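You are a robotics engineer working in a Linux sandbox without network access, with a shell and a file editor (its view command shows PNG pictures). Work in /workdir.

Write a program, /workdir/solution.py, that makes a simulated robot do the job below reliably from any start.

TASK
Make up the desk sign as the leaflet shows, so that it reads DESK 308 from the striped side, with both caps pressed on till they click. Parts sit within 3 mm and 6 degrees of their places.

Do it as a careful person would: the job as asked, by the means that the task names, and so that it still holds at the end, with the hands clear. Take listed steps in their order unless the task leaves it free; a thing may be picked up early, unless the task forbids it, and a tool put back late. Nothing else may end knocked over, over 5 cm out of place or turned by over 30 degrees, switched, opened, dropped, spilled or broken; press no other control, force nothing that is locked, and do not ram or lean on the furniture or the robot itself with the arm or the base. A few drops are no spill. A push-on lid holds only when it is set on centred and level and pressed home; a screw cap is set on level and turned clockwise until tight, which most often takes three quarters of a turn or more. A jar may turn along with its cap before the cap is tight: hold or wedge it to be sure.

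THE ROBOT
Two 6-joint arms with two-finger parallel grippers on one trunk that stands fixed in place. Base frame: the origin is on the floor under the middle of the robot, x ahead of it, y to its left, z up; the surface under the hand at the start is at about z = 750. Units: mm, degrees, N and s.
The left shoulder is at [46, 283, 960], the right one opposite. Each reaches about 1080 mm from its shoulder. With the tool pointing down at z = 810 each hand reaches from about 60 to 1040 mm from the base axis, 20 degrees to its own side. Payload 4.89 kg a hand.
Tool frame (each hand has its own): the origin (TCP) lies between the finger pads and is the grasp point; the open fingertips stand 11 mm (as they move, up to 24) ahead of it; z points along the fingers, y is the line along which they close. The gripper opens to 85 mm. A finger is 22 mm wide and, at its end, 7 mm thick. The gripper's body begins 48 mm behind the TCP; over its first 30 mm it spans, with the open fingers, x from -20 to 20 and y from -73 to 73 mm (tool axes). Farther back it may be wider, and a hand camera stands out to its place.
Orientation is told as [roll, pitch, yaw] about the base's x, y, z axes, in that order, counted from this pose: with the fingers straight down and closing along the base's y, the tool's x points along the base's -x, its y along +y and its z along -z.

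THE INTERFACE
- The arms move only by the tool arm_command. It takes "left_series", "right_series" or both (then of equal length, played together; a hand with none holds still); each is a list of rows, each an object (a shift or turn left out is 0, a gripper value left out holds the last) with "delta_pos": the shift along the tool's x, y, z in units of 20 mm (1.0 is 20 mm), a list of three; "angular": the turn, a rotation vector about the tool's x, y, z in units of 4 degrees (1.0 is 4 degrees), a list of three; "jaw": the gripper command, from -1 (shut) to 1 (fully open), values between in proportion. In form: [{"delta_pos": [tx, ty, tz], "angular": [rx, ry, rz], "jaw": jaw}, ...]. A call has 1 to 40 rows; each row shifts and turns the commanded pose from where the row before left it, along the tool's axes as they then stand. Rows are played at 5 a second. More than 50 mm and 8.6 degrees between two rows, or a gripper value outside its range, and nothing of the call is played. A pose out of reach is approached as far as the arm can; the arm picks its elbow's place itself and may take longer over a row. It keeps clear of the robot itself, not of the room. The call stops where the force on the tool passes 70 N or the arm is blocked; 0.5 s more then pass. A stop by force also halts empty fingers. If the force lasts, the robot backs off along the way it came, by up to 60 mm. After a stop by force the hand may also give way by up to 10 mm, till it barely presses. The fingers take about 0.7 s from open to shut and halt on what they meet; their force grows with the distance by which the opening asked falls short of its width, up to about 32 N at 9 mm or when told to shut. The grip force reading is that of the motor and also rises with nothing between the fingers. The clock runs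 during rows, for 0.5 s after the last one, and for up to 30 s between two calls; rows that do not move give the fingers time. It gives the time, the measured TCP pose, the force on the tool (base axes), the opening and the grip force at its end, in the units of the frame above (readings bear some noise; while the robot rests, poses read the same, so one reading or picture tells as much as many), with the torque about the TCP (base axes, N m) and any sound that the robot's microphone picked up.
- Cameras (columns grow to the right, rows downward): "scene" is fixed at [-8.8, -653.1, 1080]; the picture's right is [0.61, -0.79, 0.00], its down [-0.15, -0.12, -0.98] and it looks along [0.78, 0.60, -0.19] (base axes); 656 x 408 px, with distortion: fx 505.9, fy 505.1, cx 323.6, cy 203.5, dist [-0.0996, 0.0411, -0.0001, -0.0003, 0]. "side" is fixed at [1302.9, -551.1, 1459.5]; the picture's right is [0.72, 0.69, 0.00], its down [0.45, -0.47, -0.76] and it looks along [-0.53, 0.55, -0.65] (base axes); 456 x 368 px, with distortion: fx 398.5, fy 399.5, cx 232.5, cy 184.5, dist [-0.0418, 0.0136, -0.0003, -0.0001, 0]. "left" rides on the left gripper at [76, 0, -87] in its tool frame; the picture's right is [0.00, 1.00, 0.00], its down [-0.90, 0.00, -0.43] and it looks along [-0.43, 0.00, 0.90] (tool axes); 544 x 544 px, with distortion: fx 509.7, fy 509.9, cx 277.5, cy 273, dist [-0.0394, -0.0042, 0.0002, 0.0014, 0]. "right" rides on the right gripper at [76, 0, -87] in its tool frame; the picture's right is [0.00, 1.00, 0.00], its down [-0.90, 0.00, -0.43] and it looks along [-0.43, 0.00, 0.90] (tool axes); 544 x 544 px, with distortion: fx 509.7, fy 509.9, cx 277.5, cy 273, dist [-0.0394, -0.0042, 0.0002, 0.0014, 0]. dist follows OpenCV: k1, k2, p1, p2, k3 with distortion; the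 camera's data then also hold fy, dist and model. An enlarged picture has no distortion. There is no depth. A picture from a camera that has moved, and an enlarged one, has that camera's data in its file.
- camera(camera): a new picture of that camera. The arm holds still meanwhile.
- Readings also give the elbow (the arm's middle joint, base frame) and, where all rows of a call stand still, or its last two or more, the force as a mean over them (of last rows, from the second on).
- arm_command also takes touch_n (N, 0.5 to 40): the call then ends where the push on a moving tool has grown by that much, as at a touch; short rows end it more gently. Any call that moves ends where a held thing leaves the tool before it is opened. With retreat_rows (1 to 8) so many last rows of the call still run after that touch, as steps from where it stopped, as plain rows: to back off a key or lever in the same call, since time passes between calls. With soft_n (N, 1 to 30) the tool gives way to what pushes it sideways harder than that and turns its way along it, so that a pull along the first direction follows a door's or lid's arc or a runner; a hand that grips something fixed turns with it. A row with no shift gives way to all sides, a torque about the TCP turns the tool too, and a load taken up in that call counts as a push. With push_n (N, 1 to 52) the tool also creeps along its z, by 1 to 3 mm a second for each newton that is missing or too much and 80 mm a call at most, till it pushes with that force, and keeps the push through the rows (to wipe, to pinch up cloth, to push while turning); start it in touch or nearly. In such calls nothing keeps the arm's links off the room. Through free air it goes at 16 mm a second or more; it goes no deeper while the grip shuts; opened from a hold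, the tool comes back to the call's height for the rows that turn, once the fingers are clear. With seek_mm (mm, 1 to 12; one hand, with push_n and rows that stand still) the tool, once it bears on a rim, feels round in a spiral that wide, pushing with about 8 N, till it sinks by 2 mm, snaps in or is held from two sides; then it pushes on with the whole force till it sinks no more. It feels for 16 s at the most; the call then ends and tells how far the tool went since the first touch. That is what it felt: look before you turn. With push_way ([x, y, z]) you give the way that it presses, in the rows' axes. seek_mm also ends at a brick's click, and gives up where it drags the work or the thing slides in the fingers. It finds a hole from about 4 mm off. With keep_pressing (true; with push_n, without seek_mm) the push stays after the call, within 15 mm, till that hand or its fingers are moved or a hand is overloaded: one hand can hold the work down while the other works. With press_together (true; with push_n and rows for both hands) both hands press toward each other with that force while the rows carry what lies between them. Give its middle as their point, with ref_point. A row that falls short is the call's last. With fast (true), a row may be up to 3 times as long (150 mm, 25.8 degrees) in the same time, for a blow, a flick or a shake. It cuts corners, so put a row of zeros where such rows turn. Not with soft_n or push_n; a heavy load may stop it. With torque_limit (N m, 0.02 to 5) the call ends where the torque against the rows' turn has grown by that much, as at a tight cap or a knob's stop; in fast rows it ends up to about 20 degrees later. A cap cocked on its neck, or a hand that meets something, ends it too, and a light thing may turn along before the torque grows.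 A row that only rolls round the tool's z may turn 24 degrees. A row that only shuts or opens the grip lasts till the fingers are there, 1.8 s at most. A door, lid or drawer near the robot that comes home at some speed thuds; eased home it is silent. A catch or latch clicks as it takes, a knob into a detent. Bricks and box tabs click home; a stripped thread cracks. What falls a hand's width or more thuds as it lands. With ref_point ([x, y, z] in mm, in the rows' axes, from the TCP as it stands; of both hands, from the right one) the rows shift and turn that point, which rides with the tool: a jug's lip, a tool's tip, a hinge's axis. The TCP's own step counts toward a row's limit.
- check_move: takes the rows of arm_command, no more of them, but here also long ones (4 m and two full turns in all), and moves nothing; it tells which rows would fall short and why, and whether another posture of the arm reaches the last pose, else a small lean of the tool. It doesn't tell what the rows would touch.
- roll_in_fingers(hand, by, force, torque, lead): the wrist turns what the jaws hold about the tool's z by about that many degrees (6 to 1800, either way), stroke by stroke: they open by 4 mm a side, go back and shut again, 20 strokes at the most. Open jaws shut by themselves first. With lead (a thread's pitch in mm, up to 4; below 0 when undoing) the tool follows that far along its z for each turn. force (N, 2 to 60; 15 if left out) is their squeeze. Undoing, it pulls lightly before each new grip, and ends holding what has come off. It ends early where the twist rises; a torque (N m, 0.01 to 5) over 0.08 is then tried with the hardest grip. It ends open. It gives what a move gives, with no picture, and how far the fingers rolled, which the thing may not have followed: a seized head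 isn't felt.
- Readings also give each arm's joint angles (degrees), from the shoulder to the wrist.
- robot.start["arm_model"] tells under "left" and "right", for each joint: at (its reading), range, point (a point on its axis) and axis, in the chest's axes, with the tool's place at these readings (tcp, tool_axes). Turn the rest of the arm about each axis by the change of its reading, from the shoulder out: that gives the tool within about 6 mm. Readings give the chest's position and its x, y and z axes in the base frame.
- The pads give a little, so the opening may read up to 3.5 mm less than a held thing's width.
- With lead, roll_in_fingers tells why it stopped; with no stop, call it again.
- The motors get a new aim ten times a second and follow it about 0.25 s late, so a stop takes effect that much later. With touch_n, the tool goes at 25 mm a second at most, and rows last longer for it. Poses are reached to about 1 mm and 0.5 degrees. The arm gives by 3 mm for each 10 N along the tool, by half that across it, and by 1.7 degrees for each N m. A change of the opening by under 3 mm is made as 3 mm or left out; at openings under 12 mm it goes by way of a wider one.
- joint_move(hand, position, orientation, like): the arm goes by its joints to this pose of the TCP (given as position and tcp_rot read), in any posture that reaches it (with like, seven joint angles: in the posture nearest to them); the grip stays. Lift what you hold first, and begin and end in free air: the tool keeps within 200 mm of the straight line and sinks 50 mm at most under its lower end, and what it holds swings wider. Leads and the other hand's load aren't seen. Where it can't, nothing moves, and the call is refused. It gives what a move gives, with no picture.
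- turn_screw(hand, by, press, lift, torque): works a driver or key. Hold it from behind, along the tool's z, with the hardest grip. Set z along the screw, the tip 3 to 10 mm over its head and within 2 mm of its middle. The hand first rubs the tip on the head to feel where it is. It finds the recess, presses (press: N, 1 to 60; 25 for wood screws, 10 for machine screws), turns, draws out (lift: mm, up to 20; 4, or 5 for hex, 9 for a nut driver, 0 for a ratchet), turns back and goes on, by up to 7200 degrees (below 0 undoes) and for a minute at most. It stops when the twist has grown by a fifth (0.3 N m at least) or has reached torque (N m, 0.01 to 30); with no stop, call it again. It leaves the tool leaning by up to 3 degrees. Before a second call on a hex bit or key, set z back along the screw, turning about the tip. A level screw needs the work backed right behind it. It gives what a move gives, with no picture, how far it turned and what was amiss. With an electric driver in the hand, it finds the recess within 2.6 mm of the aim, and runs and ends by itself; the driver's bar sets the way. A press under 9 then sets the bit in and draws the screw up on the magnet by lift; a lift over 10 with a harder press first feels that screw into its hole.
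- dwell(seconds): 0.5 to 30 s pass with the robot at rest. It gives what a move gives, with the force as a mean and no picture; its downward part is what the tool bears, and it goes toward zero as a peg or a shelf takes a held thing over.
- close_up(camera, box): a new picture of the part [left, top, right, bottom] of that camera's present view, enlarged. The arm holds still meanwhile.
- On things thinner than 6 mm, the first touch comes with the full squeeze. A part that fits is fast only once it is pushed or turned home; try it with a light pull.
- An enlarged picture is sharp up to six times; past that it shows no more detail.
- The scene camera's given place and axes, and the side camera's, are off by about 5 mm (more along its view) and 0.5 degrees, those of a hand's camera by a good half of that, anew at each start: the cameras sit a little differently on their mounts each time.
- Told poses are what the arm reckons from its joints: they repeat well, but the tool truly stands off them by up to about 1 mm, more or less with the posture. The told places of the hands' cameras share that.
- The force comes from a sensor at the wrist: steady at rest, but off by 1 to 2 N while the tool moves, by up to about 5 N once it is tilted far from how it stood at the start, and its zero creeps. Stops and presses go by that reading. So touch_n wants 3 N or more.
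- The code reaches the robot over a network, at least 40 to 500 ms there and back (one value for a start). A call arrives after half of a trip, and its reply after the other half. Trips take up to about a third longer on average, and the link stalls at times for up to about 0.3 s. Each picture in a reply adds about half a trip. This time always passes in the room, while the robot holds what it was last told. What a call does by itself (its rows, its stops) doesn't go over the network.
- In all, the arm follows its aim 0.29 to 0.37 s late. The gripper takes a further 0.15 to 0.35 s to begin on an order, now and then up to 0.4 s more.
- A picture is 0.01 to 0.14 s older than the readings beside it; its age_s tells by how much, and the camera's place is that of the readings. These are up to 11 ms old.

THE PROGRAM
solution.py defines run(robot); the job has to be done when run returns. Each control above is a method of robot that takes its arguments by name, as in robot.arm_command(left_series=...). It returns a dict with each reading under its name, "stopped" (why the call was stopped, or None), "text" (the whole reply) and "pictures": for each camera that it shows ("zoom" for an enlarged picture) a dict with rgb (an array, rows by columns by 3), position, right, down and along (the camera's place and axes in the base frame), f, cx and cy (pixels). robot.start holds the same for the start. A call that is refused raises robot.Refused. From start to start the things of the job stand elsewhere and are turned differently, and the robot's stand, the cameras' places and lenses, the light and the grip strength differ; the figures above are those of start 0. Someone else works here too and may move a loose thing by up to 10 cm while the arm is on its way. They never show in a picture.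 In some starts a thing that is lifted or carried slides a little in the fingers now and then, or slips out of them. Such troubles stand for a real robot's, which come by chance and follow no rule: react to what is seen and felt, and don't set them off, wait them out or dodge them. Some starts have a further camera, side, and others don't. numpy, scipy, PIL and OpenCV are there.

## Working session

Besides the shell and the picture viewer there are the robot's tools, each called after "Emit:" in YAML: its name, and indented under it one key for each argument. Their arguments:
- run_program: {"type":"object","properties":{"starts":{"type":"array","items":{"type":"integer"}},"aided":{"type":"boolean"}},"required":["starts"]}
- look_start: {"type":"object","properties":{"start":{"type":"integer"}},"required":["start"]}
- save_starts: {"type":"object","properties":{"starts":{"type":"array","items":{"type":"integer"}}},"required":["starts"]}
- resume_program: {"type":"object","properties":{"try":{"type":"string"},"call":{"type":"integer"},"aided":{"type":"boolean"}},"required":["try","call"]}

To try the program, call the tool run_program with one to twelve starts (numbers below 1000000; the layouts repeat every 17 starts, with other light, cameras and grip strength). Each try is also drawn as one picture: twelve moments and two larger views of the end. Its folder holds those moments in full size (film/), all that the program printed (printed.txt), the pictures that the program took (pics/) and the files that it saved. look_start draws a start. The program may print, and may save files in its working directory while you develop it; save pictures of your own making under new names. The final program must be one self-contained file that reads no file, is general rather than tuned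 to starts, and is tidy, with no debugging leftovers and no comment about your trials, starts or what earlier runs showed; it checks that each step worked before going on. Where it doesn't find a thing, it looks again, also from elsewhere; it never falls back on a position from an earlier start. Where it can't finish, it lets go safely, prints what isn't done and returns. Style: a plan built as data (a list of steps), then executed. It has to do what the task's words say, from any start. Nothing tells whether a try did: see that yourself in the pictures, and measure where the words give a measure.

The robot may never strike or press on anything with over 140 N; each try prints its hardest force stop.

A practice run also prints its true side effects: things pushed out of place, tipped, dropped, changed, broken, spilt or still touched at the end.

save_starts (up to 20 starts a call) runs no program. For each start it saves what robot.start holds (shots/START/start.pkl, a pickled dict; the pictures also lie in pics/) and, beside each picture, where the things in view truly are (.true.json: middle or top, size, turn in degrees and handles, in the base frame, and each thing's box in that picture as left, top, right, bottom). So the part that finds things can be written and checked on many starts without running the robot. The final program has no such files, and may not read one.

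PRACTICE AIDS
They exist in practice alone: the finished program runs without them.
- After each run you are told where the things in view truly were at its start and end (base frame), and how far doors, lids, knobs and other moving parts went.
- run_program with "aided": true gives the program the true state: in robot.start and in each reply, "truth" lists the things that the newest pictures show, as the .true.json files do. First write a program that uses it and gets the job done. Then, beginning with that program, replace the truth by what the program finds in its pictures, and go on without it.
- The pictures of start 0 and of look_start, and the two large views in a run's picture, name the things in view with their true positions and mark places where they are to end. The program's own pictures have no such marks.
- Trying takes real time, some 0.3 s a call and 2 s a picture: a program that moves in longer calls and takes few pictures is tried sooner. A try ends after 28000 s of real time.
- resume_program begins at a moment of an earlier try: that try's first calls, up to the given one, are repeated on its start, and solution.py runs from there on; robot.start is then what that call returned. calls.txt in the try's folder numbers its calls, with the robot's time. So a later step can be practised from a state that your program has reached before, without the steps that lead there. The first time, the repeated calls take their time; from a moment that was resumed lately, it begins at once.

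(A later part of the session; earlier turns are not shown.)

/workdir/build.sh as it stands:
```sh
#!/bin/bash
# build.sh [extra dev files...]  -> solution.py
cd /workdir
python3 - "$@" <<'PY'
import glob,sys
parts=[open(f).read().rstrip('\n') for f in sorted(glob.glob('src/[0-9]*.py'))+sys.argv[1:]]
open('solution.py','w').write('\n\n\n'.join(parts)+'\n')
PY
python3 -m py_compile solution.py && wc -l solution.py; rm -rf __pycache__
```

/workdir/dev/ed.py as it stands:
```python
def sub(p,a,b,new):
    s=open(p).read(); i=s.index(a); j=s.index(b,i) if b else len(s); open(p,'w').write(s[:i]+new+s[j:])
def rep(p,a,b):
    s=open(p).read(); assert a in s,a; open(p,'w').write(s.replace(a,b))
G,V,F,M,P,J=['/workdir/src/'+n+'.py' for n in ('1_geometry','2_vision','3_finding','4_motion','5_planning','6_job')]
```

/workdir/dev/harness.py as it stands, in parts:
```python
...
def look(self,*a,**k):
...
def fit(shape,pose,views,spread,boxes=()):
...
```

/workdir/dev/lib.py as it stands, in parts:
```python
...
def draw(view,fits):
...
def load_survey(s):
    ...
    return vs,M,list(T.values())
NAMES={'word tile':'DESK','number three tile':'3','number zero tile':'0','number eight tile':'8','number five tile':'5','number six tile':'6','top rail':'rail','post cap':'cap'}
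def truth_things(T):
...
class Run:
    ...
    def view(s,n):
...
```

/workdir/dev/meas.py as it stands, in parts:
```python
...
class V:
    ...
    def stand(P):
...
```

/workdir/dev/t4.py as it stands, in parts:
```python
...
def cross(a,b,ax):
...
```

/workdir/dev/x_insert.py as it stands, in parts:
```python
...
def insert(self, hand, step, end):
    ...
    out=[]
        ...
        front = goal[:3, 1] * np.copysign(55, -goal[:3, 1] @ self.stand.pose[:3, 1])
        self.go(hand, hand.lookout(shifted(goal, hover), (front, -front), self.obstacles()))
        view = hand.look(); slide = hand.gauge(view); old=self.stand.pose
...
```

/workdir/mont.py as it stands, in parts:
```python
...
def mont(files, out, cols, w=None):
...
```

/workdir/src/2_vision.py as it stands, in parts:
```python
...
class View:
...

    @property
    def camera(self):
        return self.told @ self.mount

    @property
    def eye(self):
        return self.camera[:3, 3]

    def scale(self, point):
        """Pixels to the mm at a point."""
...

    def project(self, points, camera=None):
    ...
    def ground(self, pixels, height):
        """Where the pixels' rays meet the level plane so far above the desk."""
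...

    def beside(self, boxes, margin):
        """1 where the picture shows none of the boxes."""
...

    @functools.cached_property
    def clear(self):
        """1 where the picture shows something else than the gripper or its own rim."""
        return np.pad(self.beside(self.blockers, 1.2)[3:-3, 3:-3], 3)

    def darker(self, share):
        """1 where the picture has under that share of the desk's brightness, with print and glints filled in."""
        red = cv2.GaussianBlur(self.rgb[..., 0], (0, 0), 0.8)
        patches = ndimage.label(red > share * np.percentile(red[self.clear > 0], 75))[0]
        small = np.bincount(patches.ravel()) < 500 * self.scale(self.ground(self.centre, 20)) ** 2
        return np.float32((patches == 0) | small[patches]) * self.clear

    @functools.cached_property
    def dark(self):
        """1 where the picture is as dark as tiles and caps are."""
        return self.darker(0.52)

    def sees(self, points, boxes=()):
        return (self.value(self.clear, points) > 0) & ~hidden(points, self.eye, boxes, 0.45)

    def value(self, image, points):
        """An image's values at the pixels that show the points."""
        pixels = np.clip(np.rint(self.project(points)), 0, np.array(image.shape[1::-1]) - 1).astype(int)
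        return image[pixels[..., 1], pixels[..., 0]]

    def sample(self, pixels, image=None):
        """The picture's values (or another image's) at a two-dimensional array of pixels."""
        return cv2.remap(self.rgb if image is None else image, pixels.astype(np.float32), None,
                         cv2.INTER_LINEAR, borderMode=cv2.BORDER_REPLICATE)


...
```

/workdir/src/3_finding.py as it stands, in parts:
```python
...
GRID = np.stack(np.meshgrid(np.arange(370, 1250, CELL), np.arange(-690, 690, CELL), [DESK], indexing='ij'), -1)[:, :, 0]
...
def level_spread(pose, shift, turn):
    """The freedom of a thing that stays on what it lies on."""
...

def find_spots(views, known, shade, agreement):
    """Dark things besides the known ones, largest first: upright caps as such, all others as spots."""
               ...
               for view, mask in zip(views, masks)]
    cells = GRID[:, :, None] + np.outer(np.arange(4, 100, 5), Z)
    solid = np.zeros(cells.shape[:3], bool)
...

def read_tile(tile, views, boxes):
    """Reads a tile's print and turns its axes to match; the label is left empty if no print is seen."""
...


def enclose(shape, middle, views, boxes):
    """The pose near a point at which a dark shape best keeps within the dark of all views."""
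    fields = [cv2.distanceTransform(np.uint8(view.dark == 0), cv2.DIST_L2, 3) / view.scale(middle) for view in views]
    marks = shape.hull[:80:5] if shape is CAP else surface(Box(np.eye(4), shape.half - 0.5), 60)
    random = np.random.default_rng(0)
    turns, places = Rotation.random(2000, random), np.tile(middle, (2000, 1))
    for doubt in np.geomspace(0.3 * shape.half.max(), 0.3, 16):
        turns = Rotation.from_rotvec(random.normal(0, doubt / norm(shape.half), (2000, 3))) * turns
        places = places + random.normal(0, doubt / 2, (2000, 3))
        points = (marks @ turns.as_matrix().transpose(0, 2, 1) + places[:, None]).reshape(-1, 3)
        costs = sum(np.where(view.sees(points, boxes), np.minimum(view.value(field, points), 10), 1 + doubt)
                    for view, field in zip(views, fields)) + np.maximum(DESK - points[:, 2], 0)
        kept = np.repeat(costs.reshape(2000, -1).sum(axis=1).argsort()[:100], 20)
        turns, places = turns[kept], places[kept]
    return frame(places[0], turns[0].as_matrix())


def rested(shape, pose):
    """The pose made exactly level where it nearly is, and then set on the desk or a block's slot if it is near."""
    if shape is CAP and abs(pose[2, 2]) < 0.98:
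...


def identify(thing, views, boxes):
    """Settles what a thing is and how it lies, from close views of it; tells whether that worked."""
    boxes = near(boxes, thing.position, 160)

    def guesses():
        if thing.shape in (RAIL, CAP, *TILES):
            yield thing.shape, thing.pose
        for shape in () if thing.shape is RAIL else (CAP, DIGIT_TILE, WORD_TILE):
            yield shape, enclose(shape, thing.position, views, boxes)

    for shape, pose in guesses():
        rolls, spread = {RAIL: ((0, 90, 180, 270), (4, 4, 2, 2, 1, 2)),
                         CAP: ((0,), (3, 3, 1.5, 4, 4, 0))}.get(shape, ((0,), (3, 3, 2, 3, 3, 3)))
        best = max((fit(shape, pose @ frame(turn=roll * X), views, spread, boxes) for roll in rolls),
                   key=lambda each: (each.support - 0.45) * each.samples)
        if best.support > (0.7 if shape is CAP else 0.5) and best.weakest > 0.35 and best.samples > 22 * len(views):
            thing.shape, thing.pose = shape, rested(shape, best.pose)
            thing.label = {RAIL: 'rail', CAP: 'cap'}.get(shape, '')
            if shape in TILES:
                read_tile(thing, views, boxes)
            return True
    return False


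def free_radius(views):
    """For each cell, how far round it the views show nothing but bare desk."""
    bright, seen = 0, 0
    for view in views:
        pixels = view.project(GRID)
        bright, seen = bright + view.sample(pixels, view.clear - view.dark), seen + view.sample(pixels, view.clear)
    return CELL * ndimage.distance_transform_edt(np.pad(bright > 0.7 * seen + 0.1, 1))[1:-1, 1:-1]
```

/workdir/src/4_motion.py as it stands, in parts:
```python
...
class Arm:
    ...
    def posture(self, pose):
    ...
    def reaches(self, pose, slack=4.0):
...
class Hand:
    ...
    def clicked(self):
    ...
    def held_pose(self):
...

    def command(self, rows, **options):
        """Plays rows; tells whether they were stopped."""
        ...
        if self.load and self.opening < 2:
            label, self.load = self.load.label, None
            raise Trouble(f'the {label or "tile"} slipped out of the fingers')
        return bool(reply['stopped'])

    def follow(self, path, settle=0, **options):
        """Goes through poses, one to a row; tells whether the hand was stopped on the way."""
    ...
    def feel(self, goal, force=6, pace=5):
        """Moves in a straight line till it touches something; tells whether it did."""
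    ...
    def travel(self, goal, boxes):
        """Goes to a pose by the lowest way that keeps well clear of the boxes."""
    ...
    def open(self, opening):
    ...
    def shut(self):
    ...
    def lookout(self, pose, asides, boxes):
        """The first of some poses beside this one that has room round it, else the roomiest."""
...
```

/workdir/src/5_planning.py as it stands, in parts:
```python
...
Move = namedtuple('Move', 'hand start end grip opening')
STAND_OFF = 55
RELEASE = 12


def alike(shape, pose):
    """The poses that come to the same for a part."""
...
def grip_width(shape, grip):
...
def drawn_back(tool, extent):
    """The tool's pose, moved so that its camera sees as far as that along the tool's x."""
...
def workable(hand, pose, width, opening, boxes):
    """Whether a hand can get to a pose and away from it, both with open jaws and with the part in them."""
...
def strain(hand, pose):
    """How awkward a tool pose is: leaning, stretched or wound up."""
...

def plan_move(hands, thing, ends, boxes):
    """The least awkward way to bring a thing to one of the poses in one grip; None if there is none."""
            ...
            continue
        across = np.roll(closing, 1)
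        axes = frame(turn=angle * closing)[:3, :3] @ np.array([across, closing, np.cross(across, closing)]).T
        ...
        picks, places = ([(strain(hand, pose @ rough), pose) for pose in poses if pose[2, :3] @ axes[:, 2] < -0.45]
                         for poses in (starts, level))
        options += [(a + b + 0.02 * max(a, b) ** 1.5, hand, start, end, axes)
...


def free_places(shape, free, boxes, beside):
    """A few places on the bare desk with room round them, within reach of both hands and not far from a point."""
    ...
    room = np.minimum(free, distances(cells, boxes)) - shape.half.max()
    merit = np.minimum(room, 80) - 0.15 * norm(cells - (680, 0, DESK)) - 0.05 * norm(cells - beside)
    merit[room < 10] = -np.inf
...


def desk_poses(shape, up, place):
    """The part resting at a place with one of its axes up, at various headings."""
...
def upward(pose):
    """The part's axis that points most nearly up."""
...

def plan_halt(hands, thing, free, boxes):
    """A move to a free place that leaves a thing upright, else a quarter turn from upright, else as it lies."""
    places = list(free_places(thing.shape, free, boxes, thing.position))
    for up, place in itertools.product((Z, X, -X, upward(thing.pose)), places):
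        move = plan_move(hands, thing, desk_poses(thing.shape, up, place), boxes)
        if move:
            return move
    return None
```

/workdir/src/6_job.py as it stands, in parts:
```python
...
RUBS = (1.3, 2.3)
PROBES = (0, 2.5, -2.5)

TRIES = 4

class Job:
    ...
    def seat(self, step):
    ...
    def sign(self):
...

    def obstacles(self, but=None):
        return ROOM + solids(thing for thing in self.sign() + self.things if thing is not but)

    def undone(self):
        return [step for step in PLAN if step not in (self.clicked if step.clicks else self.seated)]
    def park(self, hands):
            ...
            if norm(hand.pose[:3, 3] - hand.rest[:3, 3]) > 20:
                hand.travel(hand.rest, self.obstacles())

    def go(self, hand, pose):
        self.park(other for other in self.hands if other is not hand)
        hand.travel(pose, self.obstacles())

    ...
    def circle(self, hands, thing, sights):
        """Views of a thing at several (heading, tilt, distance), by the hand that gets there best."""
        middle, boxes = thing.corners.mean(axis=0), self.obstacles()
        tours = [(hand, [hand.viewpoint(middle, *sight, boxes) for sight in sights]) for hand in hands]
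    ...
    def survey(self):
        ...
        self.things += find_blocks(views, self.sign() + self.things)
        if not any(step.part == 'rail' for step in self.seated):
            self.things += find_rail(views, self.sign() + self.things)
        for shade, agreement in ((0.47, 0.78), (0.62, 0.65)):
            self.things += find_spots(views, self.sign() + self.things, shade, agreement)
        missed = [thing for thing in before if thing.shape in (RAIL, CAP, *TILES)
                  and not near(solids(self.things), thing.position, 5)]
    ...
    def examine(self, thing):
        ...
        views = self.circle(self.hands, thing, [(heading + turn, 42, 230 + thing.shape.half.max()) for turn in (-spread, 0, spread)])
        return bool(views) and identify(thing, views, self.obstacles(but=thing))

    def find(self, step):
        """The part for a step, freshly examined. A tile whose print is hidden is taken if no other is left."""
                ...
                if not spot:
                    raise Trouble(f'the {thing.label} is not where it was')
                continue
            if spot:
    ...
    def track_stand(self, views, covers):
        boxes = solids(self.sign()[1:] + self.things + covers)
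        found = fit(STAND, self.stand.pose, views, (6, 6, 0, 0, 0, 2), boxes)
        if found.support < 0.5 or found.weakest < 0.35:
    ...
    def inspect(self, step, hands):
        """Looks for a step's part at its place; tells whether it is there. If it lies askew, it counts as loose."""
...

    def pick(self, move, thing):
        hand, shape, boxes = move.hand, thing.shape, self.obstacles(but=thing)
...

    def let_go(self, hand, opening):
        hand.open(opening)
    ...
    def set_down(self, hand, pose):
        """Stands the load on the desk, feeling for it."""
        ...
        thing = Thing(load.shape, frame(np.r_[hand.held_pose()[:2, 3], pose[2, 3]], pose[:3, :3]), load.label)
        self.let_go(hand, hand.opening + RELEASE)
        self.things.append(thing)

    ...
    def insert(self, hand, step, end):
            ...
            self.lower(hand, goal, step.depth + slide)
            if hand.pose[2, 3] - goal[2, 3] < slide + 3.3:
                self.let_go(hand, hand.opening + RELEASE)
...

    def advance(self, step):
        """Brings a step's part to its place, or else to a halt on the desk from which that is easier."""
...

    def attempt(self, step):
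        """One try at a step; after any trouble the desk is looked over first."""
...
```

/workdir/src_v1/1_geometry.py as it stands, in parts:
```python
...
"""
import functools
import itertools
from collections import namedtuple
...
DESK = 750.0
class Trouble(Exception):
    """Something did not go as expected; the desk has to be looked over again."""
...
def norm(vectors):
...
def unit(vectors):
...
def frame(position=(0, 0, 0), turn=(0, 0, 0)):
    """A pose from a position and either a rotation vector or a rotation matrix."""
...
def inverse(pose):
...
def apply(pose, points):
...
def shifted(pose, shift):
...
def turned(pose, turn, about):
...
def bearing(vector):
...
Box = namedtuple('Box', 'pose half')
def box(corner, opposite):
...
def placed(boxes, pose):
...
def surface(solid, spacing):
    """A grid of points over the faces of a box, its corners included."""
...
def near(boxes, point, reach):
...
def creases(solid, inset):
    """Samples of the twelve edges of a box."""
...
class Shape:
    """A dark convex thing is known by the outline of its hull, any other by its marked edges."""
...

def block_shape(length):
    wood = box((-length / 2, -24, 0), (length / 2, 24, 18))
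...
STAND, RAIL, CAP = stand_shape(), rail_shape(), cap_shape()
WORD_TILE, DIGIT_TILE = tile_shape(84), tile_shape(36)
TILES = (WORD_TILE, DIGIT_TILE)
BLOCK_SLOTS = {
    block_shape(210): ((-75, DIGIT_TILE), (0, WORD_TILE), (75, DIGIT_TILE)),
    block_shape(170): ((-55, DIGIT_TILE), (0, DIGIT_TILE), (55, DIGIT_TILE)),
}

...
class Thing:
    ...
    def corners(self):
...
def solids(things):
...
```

View /workdir/pics/m1.png

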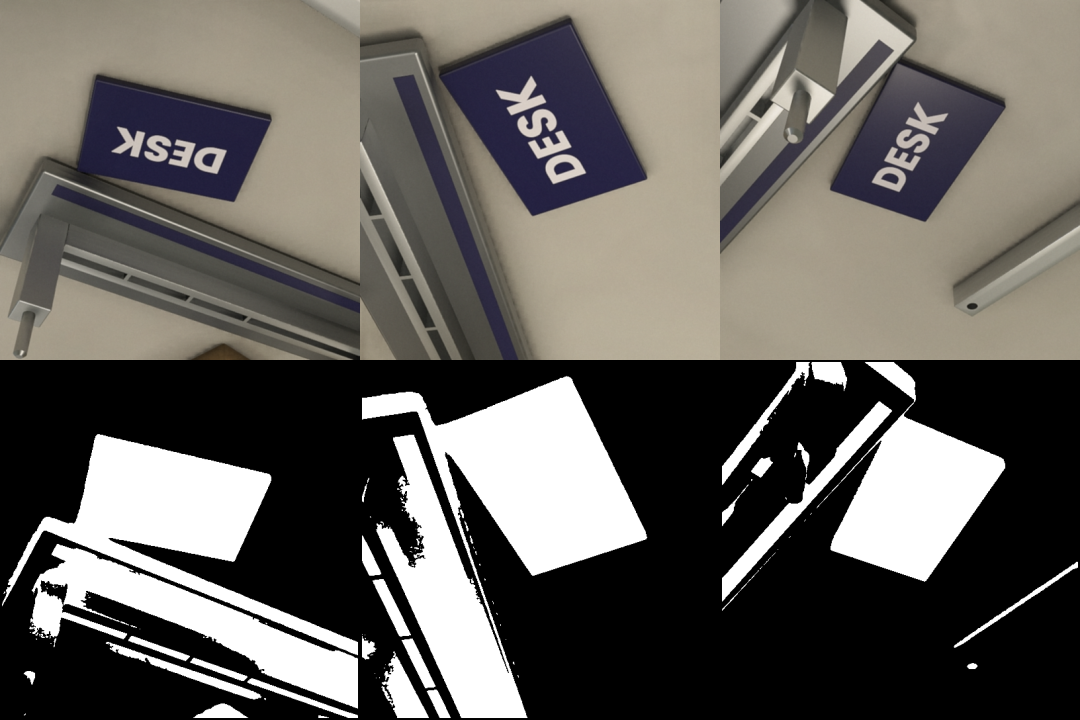

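```bash
cd /workdir/dev && ls ../shots | tr '\n' ' '; ls ../runs | tr '\n' ' '; cat > t13.py <<'E'
from lib import *
ims=[]
for s in range(17):
    try: vs,M,T=load_survey(s)
    except Exception as e: print(s,'no'); continue
    t=[t for t in T if t['name']=='word tile'][0]
    c=np.array(t['centre'],float)
    best=max(vs,key=lambda v: v.sees(c[None]+np.array([[0,0,0],[0,60,0],[0,-60,0],[50,0,0],[-50,0,0]])).sum()+ abs(unit(v.eye-c)@frame(turn=t['yaw']*Z)[:3,1]))
    p=best.project(c); im=draw(best,[]); r=int(75*best.scale(c))
    im=cv2.getRectSubPix(im,(2*r,2*r),tuple(map(float,p))); im=cv2.resize(im,(180,180)); cv2.putText(im,str(s),(3,15),0,0.5,(0,255,255)); ims.append(im)
mont(ims,'/workdir/pics/m1.png',6,180)
E
python3 t13.py
```

```text
0 1 10 11 12 13 14 15 16 2 3 4 5 6 7 8 9 002_start0 003_start0 004_start0 005_start0 006_start0 007_start0 008_start0 009_start0 010_start0 011_start0 012_start17 013_start0 014_start1 014_start2 014_start3 014_start4 014_start5 014_start6 014_start7 014_start8 014_start9 015_start0 015_start10 015_start11 015_start12 015_start13 015_start14 015_start15 015_start16 016_start17 016_start18 016_start21 017_start17 017_start18 017_start21 017_start24 018_start24 019_start17 020_start0 020_start19 020_start20 020_start22 020_start23 020_start25 020_start26 020_start27 
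```

View /workdir/pics/m1.png

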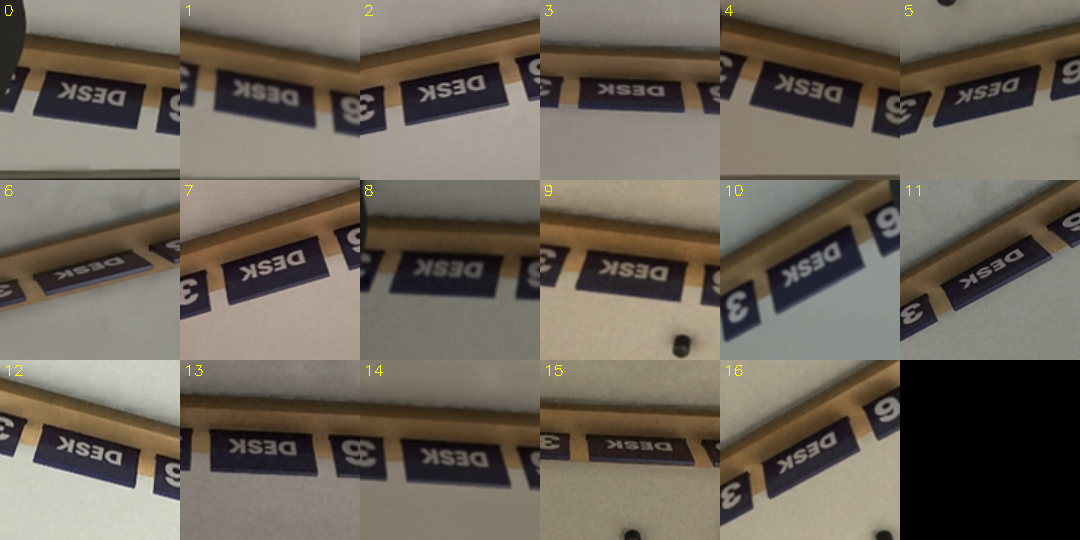

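```bash
cd /workdir/dev && cat > t14.py <<'E'
from lib import *
def ratio(v):
    rgb=cv2.GaussianBlur(v.rgb,(0,0),1.2)
    d=np.percentile(rgb[v.clear>0],75,axis=0)
    q=(rgb+4)/d
    return 2*q[...,2]/(q[...,0]+q[...,1])
for s in range(17):
    vs,M,T=load_survey(s); th=truth_things(T)
    out=[]
    tile=[];st=[];cap=[]
    for v in vs:
        R=ratio(v)
        for t in th:
            if t.shape in TILES:
                for side in (-1,1):
                    if side*t.pose[:3,1]@unit(v.eye-t.position)>0.35:
                        pts=apply(t.pose,[(x,2.5*side,z) for x in (-8,0,8) for z in ((21,22) if side<0 else (0,10))])
                        if v.sees(pts).all(): tile.append(np.median(v.value(R,pts)))
            if t.shape is STAND:
                pts=apply(t.pose,[(x,y,12) for x in range(-90,91,15) for y in (-12,0,15,25)]); pts=pts[v.sees(pts)]
                st+=list(v.value(R,pts))
    print(s,'tile',np.percentile(tile,(5,25,50,75)),'stand',np.percentile(st,(5,50,95,99)))
E
python3 t14.py
```

```text
0 tile [0.99 1.05 1.07 1.18] stand [1.06 1.07 1.08 1.08]
1 tile [1.01 1.05 1.05 1.28] stand [1.06 1.07 1.09 1.1 ]
2 tile [0.96 1.27 1.29 1.33] stand [1.05 1.07 1.08 1.08]
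3 tile [1.08 1.13 1.18 1.43] stand [1.05 1.07 1.1  1.11]
4 tile [1.01 1.06 1.14 1.28] stand [1.04 1.06 1.08 1.09]
5 tile [1.1  1.28 1.29 1.31] stand [1.05 1.07 1.09 1.11]
6 tile [0.95 1.07 1.13 1.28] stand [1.05 1.07 1.09 1.1 ]
7 tile [0.92 0.98 1.33 1.36] stand [1.01 1.05 1.09 1.1 ]
8 tile [1.07 1.14 1.22 1.35] stand [1.05 1.07 1.1  1.11]
9 tile [0.94 0.99 1.01 1.19] stand [1.03 1.05 1.08 1.09]
10 tile [1.26 1.27 1.31 1.4 ] stand [1.05 1.07 1.08 1.08]
11 tile [1.05 1.11 1.21 1.29] stand [1.04 1.07 1.08 1.08]
12 tile [0.92 0.96 1.18 1.23] stand [1.04 1.06 1.08 1.08]
13 tile [1.31 1.33 1.35 1.38] stand [1.04 1.07 1.09 1.09]
14 tile [1.01 1.02 1.07 1.1 ] stand [1.05 1.08 1.1  1.11]
15 tile [1.19 1.21 1.22 1.29] stand [1.01 1.07 1.09 1.1 ]
16 tile [1.22 1.24 1.29 1.33] stand [1.06 1.07 1.08 1.09]
```

```bash
cd /workdir/dev && cat > t14.py <<'E'
from lib import *
def ratio(v):
    rgb=cv2.GaussianBlur(v.rgb,(0,0),1.5)
    d=np.percentile(rgb[v.clear>0],75,axis=0)
    q=(rgb)/d+0.03
    return 2*q[...,2]/(q[...,0]+q[...,1])
ims=[]
for s in (0,19,20,22,23,25,26,27):
    r=Run(f'020_start{s}')
    f=[f for f in r.d['fits'] if f[0]=='STAND' and len(f[2])==2]
    f=f[min(len(f)-1,3)]
    for n in f[2]:
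        v=r.view(n); R=ratio(v)
        im=draw(v,[])
        im[R>1.16]=(0,160,255); im[R>1.22]=(0,255,255); im[R>1.3]=(0,255,0)
        ims.append(im)
mont(ims,'/workdir/pics/m1.png',4,300)
E
python3 t14.py
```

```text
(no output)
```

View /workdir/pics/m1.png

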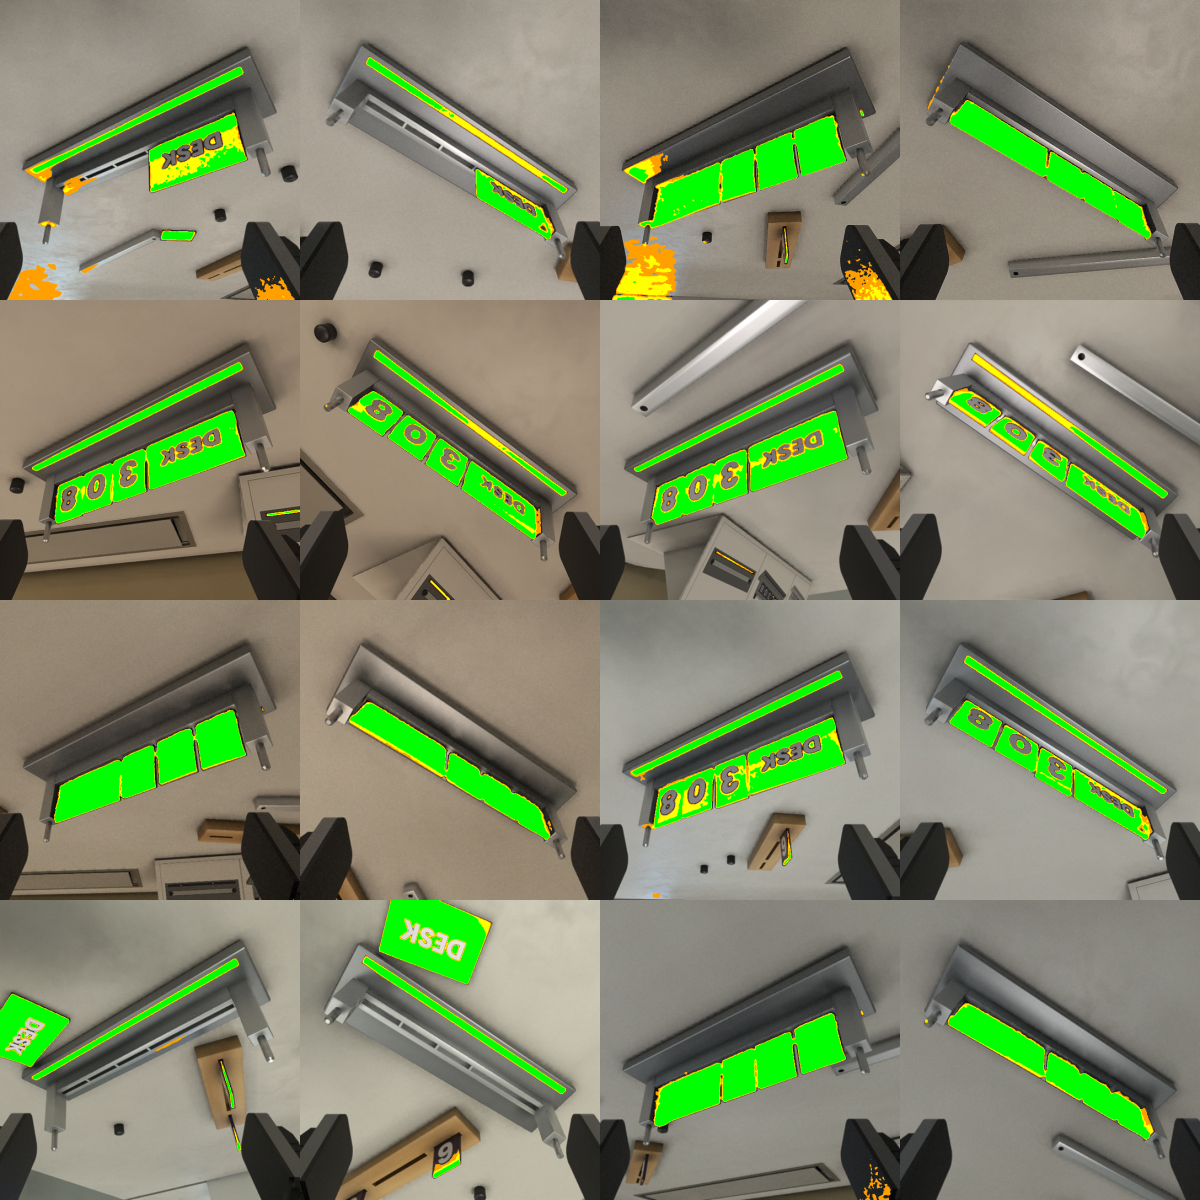

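```bash
cd /workdir && n=$(grep -n "TROUBLE in set_down" runs/020_start19/log.txt | cut -d: -f1); W=190 dev/lg 020_start19 $((n-12)) $((n+4)); ls runs/020_start19 | head; grep -n -i "blocked" runs/020_start19/calls.txt | cut -c1-400
```

```text
689:>> unload
690:>> set_down right [610 78 757.8][30 0 0]
691: #319 t679.4 r n20 [600.3 73.3 815.2] [-0.4 -45.0 30.2] F [0.1 -0.4 0.7] w 15.6 35.6 
692: TRUE post cap (610.0 79.0 797.0) -144.0 0
693: #320 t681.1 r n8 {touch_n: 4} [603.6 72.9 806.4] [-0.4 -45.7 30.0] F [-0.1 -1.4 0.7] w 15.6 35.8 STOP 6 (right hand): the arm was blocked; the commanded pose 
694: TRUE post cap (704.0 -148.0 840.0) 97.0 0
695: TRUE post cap (614.0 78.0 788.0) -144.0 1
696: #321 t682.7 r n1 -0.35058823529411764 [603.9 72.9 807.4] [-0.4 -45.9 29.9] F [-0.3 -1.2 0.6] w 27.6 0.1 
697: TRUE post cap (707.0 94.0 758.0) -177.0 0
698: #322 t683.8 r n7 [602.5 71.4 809.6] [-0.3 -45.9 29.9] F [0.0 -0.9 1.3] w 27.6 0.2 STOP 3 (right hand): the arm was blocked; the commanded pose 
699: TRUE post cap (704.0 -148.0 840.0) 97.0 0
700: #323 t685.4 r n4 [602.5 71.4 809.6] [-0.3 -45.9 29.9] F [-0.3 -1.1 0.9] w 27.6 0.0 
701:NOTE TROUBLE in set_down the right arm was stopped on its way
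702:>> unload
703:<< unload cpu 0.0
704:>> survey
705: #324 t691.0 r n24 [328.2 -482.3 1130.0] [0.0 -0.2 0.1] F [0.1 0.4 -0.2] w 27.6 0.0 
calls.txt
dump.pkl
film
film.png
log.txt
notes.txt
pics
printed.txt
solution.py
```

```bash
cd /workdir && rm -rf src_v2 && cp -r src src_v2 && cd dev && cat > e1.py <<'E'
from ed import *
# ---- geometry
rep(G,'''def block_shape(length):''','''def block_shape(length):''')
rep(G,'''TILES = (WORD_TILE, DIGIT_TILE)
''','''TILES = (WORD_TILE, DIGIT_TILE)
STRIPE = box((-118, -31, 12), (118, -23, 12.4))
RAILED_STAND = Shape(STAND.boxes + placed(RAIL.boxes, frame(75 * Z)),
                     edges=np.vstack([STAND.edges, creases(placed(RAIL.boxes, frame(75 * Z))[0], 0.25)]))
''')
rep(G,'''    @property
    def position(self):
''','''    @property
    def name(self):
        return f'{self.label} tile'.strip() if self.shape in TILES else self.label

    @property
    def position(self):
''')
# ---- vision
sub(V,'    def darker(self, share):','    def sees(self','''    @functools.cached_property
    def shades(self):
        """Red, green and blue as shares of the desk's."""
        smooth = cv2.GaussianBlur(self.rgb, (0, 0), 0.8)
        return cv2.split(np.float32(smooth / np.percentile(smooth[self.clear > 0], 75, axis=0)))

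    def filled(self, mask):
        """A mask with print and glints filled in."""
        patches = ndimage.label(~mask)[0]
        small = np.bincount(patches.ravel()) < 500 * self.scale(self.ground(self.centre, 20)) ** 2
        return np.float32(mask | small[patches]) * self.clear

    def darker(self, share):
        return self.filled(self.shades[0] < share)

    @functools.cached_property
    def dark(self):
        """1 where the picture is as dark as tiles and caps are."""
        return self.darker(0.52)

    @functools.cached_property
    def navy(self):
        """1 where the picture has the tiles' colour."""
        red, green, blue = (cv2.blur(shade, (3, 3)) + 0.03 for shade in self.shades)
        core = ndimage.binary_opening((blue > 0.6 * (red + green)) & (red < 0.75))
        return self.filled(ndimage.binary_dilation(core, iterations=3) & (red < 0.75))

''')
# ---- finding
sub(F,'def find_spots(','    cells = GRID[:, :, None]','''def find_spots(views, masks, known, alike_boxes, agreement):
    """What the masks mark besides the known things that look alike: upright caps as such, all else as spots."""
    boxes = solids(known)
    strange = [cv2.morphologyEx(mask * view.beside(alike_boxes, 2), cv2.MORPH_OPEN, np.ones((4, 4)))
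               for view, mask in zip(views, masks)]
''')
rep(F,'''def read_tile(''','''def find_strays(views, stand, known):
    """Caps and fallen tiles: first what is navy, then what is very dark, then what is fairly dark."""
    things = []
    for masks, alike_boxes, agreement in (([view.navy for view in views], [STRIPE], 0.7),
                                          ([view.darker(0.47) for view in views], [], 0.78),
                                          ([view.darker(0.62) for view in views], STAND.boxes, 0.65)):
        alike_boxes = placed(alike_boxes, stand.pose) + solids(each for each in known + things if each.shape.edges is None)
        things += find_spots(views, masks, known + things, alike_boxes, agreement)
    return things


def read_tile(''')
sub(F,'def enclose(','def rested(','''def enclose(shape, middle, views, boxes):
    """The pose near a point at which a tile or cap best keeps within its colour in all views."""
    fields = [cv2.distanceTransform(np.uint8((view.dark if shape is CAP else view.navy) == 0), cv2.DIST_L2, 3)
              / view.scale(middle) for view in views]
    marks = shape.hull[:80:5] if shape is CAP else surface(Box(np.eye(4), shape.half - 0.5), 60)
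    random = np.random.default_rng(0)
    turns, places = Rotation.random(2000, random), np.tile(middle, (2000, 1))
    for doubt in np.geomspace(0.4 * shape.half.max(), 0.3, 18):
        turns = Rotation.from_rotvec(random.normal(0, doubt / norm(shape.half), (2000, 3))) * turns
        places = places + random.normal(0, doubt / 2, (2000, 3))
        points = (marks @ turns.as_matrix().transpose(0, 2, 1) + places[:, None]).reshape(-1, 3)
        costs = sum(np.where(view.sees(points, boxes), np.minimum(view.value(field, points), 10), 1 + doubt)
                    for view, field in zip(views, fields)) + np.maximum(DESK - points[:, 2], 0)
        kept = np.repeat(costs.reshape(2000, -1).sum(axis=1).argsort()[:100], 20)
        turns, places = turns[kept], places[kept]
    return frame(places[0], turns[0].as_matrix())


''')
sub(F,'def identify(','def free_radius(','''def identify(thing, views, boxes):
    """Settles what a thing is and how it lies, from close views of it; tells whether that worked."""
    boxes = near(boxes, thing.position, 160)

    def guesses():
        if thing.shape in (RAIL, CAP, *TILES):
            yield [(thing.shape, thing.pose)]
        if thing.shape is not RAIL:
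            yield [(shape, enclose(shape, thing.position, views, boxes)) for shape in (CAP, *TILES)]

    for group in guesses():
        fits = []
        for shape, pose in group:
            rolls, spread = {RAIL: ((0, 90, 180, 270), (4, 4, 2, 2, 1, 2)),
                             CAP: ((0,), (3, 3, 1.5, 4, 4, 0))}.get(shape, ((0,), (3, 3, 2, 3, 3, 3)))
            best = max((fit(shape, pose @ frame(turn=roll * X), views, spread, boxes) for roll in rolls),
                       key=lambda each: (each.support - 0.45) * each.samples)
            if best.support > (0.7 if shape is CAP else 0.5) and best.weakest > 0.35 and best.samples > 22 * len(views):
                fits.append((shape, best))
        if fits:
            shape, best = max(fits, key=lambda each: each[1].support + each[1].weakest)
            thing.shape, thing.pose = shape, rested(shape, best.pose)
            thing.label = {RAIL: 'rail', CAP: 'cap'}.get(shape, '')
            if shape in TILES:
                read_tile(thing, views, boxes)
            return True
    return False


''')
# ---- motion
rep(M,'''    def command(self, rows''','''    def solids(self):
        """Boxes round the gripper, its camera and the arm's links."""
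        links = [Box(frame(point), np.full(3, 45)) for point in self.arm.posture(self.pose).links]
        return placed(gripper_boxes(self.opening) + [CAMERA_BOX], self.pose) + links

    def command(self, rows''')
rep(M,'''            label, self.load = self.load.label, None
            raise Trouble(f'the {label or "tile"} slipped out of the fingers')''','''            name, self.load = self.load.name, None
            raise Trouble(f'the {name} slipped out of the fingers')''')
# ---- planning
sub(P,'def plan_move(','        across = np.roll(closing, 1)','''def plan_move(hands, thing, ends, boxes, closings=(Y, -Y)):
    """The least awkward way to bring a thing to one of the poses in one grip; None if there is none."""
    shape, options = thing.shape, []
    starts = alike(shape, thing.pose) if shape is CAP else [thing.pose]
    for hand, closing, angle in itertools.product(hands, closings, range(0, 360, 5)):
''')
rep(P,'for poses in (starts, level))','for poses in (starts, ends))')
rep(P,'''    merit = np.minimum(room, 80) - 0.15 *''','''    merit = np.minimum(room, 90) - 0.15 *''')
sub(P,'def plan_halt(',None,'''def plan_halt(hands, thing, free, boxes):
    """A move to a free place that leaves a thing upright, else a cap on its side, else the thing as it lies."""
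    shape = thing.shape
    places = list(free_places(shape, free, boxes, thing.position))
    for up, place in itertools.product((Z, X, -X) if shape is CAP else (Z, upward(thing.pose)), places):
        closings = [axis for axis in (Y, -Y, X, -X, Z, -Z) if not axis @ up and shape.half @ np.abs(axis) < 35]
        move = plan_move(hands, thing, desk_poses(shape, up, place), boxes, closings if up[1] else closings[:2])
        if move:
            return move
    return None


def plan_lift(hands, thing, boxes):
    """A grip on the edges of a tile or the rail that leaves room for the other hand to take it by its faces."""
    closing, aside = {DIGIT_TILE: (X, 0), WORD_TILE: (Z, 29), RAIL: (Z, 45)}[thing.shape]
    half = np.minimum(thing.shape.half, (18, 50, 50)) - (5 if aside else 0) * X
    for offset in (frame(aside * X), frame(-aside * X)):
        portion = Thing(Shape([box(-half, half)]), thing.pose @ offset)
        move = plan_move(hands, portion, [portion.pose], boxes, (closing, -closing))
        if move:
            return Move(move.hand, thing.pose, None, offset @ move.grip, move.opening)
    return None


def offering(giver, taker):
    """The pose in which one hand holds its load out, top first, to the other."""
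    toward = bearing(taker.arm.base - giver.arm.base)
    top = frame(turn=toward * Z)[:3, :3] @ unit(X + Z)
    poses = [frame(MEETING, (toward + swing) * Z) @ frame(turn=(180 - lean) * Y) @ frame(turn=twist * Z)
             for swing, lean, twist in itertools.product((0, 20, -20), (45, 60), range(0, 360, 10))]
    return max((pose for pose in poses if giver.arm.reaches(pose)), key=lambda pose: top @ (pose @ giver.load.pose)[:3, 2])
''')
rep(P,'RELEASE = 12\n','RELEASE = 12\nMEETING = (600, 0, DESK + 190)\n')
# ---- job
rep(J,'PROBES = (0, 2.5, -2.5)','PROBES = (0, 0, 2, -2)')
sub(J,'    def obstacles(self','    def undone(self','''    def obstacles(self, *but):
        """Boxes round all that is in the way, but for some things or hands. A hand counts while it has a load."""
        hands = [solid for hand in self.hands if hand.load and hand not in but for solid in hand.solids()]
        return ROOM + hands + solids(thing for thing in self.sign() + self.things if thing not in but)

''')
rep(J,'hand.travel(hand.rest, self.obstacles())','hand.travel(hand.rest, self.obstacles(hand))')
rep(J,'''        self.park(other for other in self.hands if other is not hand)
        hand.travel(pose, self.obstacles())''','''        self.park(other for other in self.hands if other is not hand and not other.load)
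        hand.travel(pose, self.obstacles(hand))''')
rep(J,'middle, boxes = thing.corners.mean(axis=0), self.obstacles()','middle, boxes = thing.corners.mean(axis=0), self.obstacles(*hands)')
rep(J,'''        for shade, agreement in ((0.47, 0.78), (0.62, 0.65)):
            self.things += find_spots(views, self.sign() + self.things, shade, agreement)
''','''        self.things += find_strays(views, self.stand, self.sign() + self.things)
''')
rep(J,"""                    raise Trouble(f'the {thing.label} is not where it was')
                continue""","""                    raise Trouble(f'the {thing.name} is not where it was')
                continue""")
rep(J,'''        boxes = solids(self.sign()[1:] + self.things + covers)
        found = fit(STAND, self.stand.pose''','''        boxes = solids(self.sign()[1:] + self.things + covers)
        found = fit(RAILED_STAND if self.railed() else STAND, self.stand.pose''')
rep(J,"if not any(step.part == 'rail' for step in self.seated):","if not self.railed():")
rep(J,'''    def obstacles(self''','''    def railed(self):
        return any(step.part == 'rail' for step in self.seated)

    def obstacles(self''')
sub(J,'    def pick(self','    def let_go(self','''    def grasp(self, move, thing):
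        """Takes hold of a thing, looking before the approach and again before the fingers shut."""
        hand, shape, boxes = move.hand, thing.shape, self.obstacles(thing)
        thing.pose = move.start
        ready = drawn_back(thing.pose @ move.grip @ frame(-STAND_OFF * Z), shape.half @ np.abs(move.grip[:3, 0]))
        self.go(hand, hand.lookout(ready, np.outer((40, -40, 0), ready[:3, 1]), boxes))
        hand.open(move.opening)
        spread = level_spread(thing.pose, 4, 0 if shape is CAP else 2)
        found = fit(shape, thing.pose, [hand.look(thing.corners)], spread, boxes)
        if found.support < 0.4:
            raise Trouble(f'the {thing.name} is not where it was')
        if found.weakest > 0.4:
            thing.pose = found.pose
        grasp = thing.pose @ move.grip
        touched = hand.feel(grasp @ frame(-STAND_OFF * Z), force=7, pace=10) or hand.feel(grasp, force=7)
        hand.follow([], settle=1)
        found = fit(shape, thing.pose, [hand.look(thing.corners)], np.r_[3 * np.abs(move.grip[:3, 1]).round(), 0, 0, 0], boxes)
        if touched or found.support < 0.35 or norm(found.pose[:3, 3] - thing.position) > 2:
            hand.move(hand.aim @ frame(-STAND_OFF * Z))
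            raise Trouble(f'the {thing.name} did not come between the fingers')
        held = inverse(hand.pose) @ thing.pose
        hand.shut()
        if not -3.5 < hand.opening - grip_width(shape, move.grip) < 2 or hand.opening < 2:
            self.let_go(hand, move.opening)
            raise Trouble(f'the fingers did not close on the {thing.name}')
        held = turned(held, np.degrees(np.cross((held @ move.grip)[:3, 1], Y)), held[:3, 3])
        hand.load = Thing(shape, shifted(held, -held[1, 3] * Y), thing.label)

    def pick(self, move, thing):
        self.grasp(move, thing)
        self.things.remove(thing)
        move.hand.move(shifted(move.hand.aim, 30 * Z))

    def hand_over(self, giver, step):
        """Passes a part that is held by its edges to the other hand, which reads it and takes it by its faces."""
        taker, load = next(hand for hand in self.hands if hand is not giver), giver.load
        thing = Thing(load.shape, giver.held_pose(), load.label)
        while True:
            self.go(giver, offering(giver, taker))
            thing.pose, known = giver.held_pose(), thing.label
            with self.counting(thing):
                facing = bearing(giver.arm.base - taker.arm.base)
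                views = self.circle([taker], thing, [(facing + turn, tilt, 190 + load.shape.half.max())
                                                     for turn, tilt in ((-40, 70), (0, 80), (40, 70))])
                if not views or not identify(thing, views, self.obstacles(thing)) or not (known or thing.label):
                    raise Trouble(f'the {load.name} was not seen in the fingers')
                load.pose, load.label = inverse(giver.pose) @ thing.pose, thing.label or known
                if known:
                    break
        thing.label = known
        boxes = self.obstacles()
        move = plan_move([taker], thing, alike(thing.shape, self.seat(step)), boxes) if known == step.part else None
        move = move or plan_halt([taker], thing, self.free, boxes)
        if not move:
            raise Trouble(f'the {thing.name} cannot be handed over')
        with self.counting(thing):
            self.grasp(move, thing)
        self.let_go(giver, giver.opening + RELEASE)
        return move

    @contextlib.contextmanager
    def counting(self, thing):
        """Counts a held thing among those in the way, for a while."""
        self.things.append(thing)
        try:
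            yield
        finally:
            self.things.remove(thing)

''')
rep(G,'import functools\n','import contextlib\nimport functools\n')
rep(J,'''        self.let_go(hand, hand.opening + RELEASE)
        self.things.append(thing)''','''        self.let_go(hand, hand.opening + (RELEASE if hand.opening > 10 else 4))
        self.things.append(thing)''')
rep(J,'(front, -front), self.obstacles()))','(front, -front), self.obstacles(hand)))')
rep(J,'< slide + 3.3:','< slide + min(step.depth - 3.5, 6.5):')
rep(J,'self.obstacles(but=thing))','self.obstacles(thing))')
sub(J,'    def advance(self','    def attempt(self','''    def take(self, step):
        """Gets a step's part into a hand; gives the move, which ends at its seat or else at a halt on the desk."""
        thing = self.find(step)
        boxes = self.obstacles(thing)
        move = plan_move(self.hands, thing, alike(thing.shape, self.seat(step)), boxes) if thing.label else None
        if not move and thing.shape is not CAP and abs(thing.pose[2, 1]) > 0.3:
            move = plan_lift(self.hands, thing, boxes)
        move = move or plan_halt(self.hands, thing, self.free, boxes)
        if not move:
            raise Trouble(f'the {thing.name} cannot be gripped where it is')
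        self.pick(move, thing)
        return self.hand_over(move.hand, step) if move.end is None else move

    def advance(self, step):
        """Brings a step's part to its seat, or else to a halt on the desk from which that is easier."""
        hand, _, end, _, _ = self.take(step)
        if norm(end[:3, 3] - self.seat(step)[:3, 3]) > 1:
            self.set_down(hand, end)
            return
        hand.sounds = ''
        self.insert(hand, step, end)
        if step.clicks and hand.clicked():
            self.seated.append(step)
            self.clicked.append(step)
        elif not self.inspect(step, [hand]):
            raise Trouble(f'the {step.part} is not in its place')

    def unload(self):
        """Puts whatever a hand still holds on a free place of the desk, upright if it can."""
        for hand in self.hands:
            if hand.load:
                shape, grip, boxes = hand.load.shape, inverse(hand.load.pose), self.obstacles(hand)
                places = list(free_places(shape, self.free, boxes, hand.pose[:3, 3]))
                ups = [Z] * int(grip[2, 2] < -0.45) + [upward(frame(turn=180 * X) @ hand.load.pose)]
                poses = (pose for up, place in itertools.product(ups, places)
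                         for pose in sorted(desk_poses(shape, up, place), key=lambda pose: strain(hand, pose @ grip))
                         if workable(hand, pose @ grip, hand.opening, hand.opening + RELEASE, boxes))
                pose = next(poses, None)
                if pose is None:
                    raise Trouble(f'there is no place to put the {hand.load.name} down')
                self.set_down(hand, pose)

''')
rep(J,'TRIES = 4','TRIES = 6')
E
python3 e1.py && cd .. && ./build.sh dev/harness.py; cat dev/t11.py dev/t6.py; cat dev/x_insert.py | head -40
```

```text
1684 solution.py
from lib import *
import time
def groups(r): return sorted(set(tuple(f[2]) for f in r.d['fits'] if len(f[2])>=12))
for name,k,nseat in (('017_start21',1,5),('017_start18',1,1),('017_start24',0,0),('018_start24',-1,4),('017_start17',-1,7)):
    r=Run(name); vs=[r.view(n) for n in groups(r)[k]] if name!='017_start21' else None
    if vs is None:
        ns=[n for n in sorted(r.meta) if n>262 and r.meta[n][0]['pose'][2,3]>1095]; vs=[r.view(n) for n in ns[:12]]
    leaf=find_leaflet(vs); print(name)
    parts=lambda p:[Thing(shape_of(s.part),p@frame(s.seat)) for s in PLAN[:nseat]]
    fs=[fit(STAND,g,vs,(4,4,0,0,0,2),solids([leaf]+parts(g))) for g in likely_poses(STAND,vs,solids([leaf]))]
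    print('  ',[(*f.pose[:2,3].round().astype(int).tolist(),round(bearing(f.pose[:3,0])),float(round(f.support,2)),float(round(f.weakest,2))) for f in fs])
    S=Thing(STAND,max(fs,key=lambda f:f.support+f.weakest).pose); K=[leaf,S]+parts(S.pose)
    for f in (find_blocks,find_rail,find_spots,functools.partial(find_spots, shade=0.62, agreement=0.65)):
        t=time.time(); N=f(vs,K); K+=N; print('  ',round(time.time()-t,1),' '.join(f"{t.label}{t.position.round().astype(int)}" for t in N))
from lib import *
import time
H=fake_hands()
for s in range(17):
    vs,M,T=load_survey(s); th=truth_things(T); leaf=find_leaflet(vs); th.append(leaf)
    S=[t for t in th if t.label=='stand'][0]; out=[]; t0=time.time()
    for st in PLAN:
        seat=S.pose@frame(st.seat)
        t=min([t for t in th if t.label==st.part],key=lambda t:norm(t.position-seat[:3,3]))
        B=ROOM+solids([o for o in th if o is not t])
        m=plan_move(H,t,alike(t.shape,seat),B); pre=''
        if m is None:
            m=plan_halt(H,t,free_radius(vs),B)
            if m: pre=f'HALT({m.hand.side[0]}{lean(m.start@m.grip)} {m.end[:2,3]})'; t.pose=m.end; m=plan_move(H,t,alike(t.shape,seat),B)
        out.append(f"{st.part}:{pre}"+(f"{m.hand.side[0]}{lean(m.end@m.grip)}/{m.hand.arm.posture(m.start@m.grip).twist:.0f},{m.hand.arm.posture(m.end@m.grip).twist:.0f}"+(str((m.grip@[0,0,24,1])[[0,2]].round(1)) if s==0 or lean(m.end@m.grip)>10 else '') if m else 'NONE')); t.pose=seat
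    print(s,' '.join(out),round(time.time()-t0,1))
# experiment: insertion with offsets
_insert=Job.insert
def insert(self, hand, step, end):
    within = inverse(self.stand.pose) @ end
    hover = (105 - step.seat[2] + hand.load.shape.half[2]) * Z
    out=[]
    for r,a in [(0,0)]+[(1.2,a) for a in (0,90,180,270)]+[(2,a) for a in (30,150,210,300)] if step.part in ('DESK','3','rail') else []:
        goal = self.stand.pose @ within @ inverse(hand.load.pose)
        front = goal[:3, 1] * np.copysign(55, -goal[:3, 1] @ self.stand.pose[:3, 1])
        self.go(hand, hand.lookout(shifted(goal, hover), (front, -front), self.obstacles()))
        view = hand.look(); slide = hand.gauge(view); old=self.stand.pose
        self.track_stand([view], [Thing(hand.load.shape, shifted(hand.held_pose(), -slide * Z))])
        goal = self.stand.pose @ frame(r*frame(turn=a*Z)[:3,0]) @ within @ inverse(hand.load.pose)
        self.go(hand, hand.arm.raised(goal, goal[2, 3] + hover[2] + slide))
        _S['rubs']=0
        self.lower(hand, goal, step.depth + slide)
        out.append(f"{r}@{a} s{slide:.1f} mv{norm((old-self.stand.pose)[:2,3]):.1f} rub{_S['rubs']} h{hand.pose[2,3]-goal[2,3]:.1f};")
        hand.move(shifted(hand.aim, 30 * Z))
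    note(step.part,*out)
    _insert(self,hand,step,self.stand.pose@within)
Job.insert=insert
_push=Hand.push
def push(self,f,rub=0):
    _S['rubs']=_S.get('rubs',0)+1; _push(self,f,rub)
Hand.push=push
```

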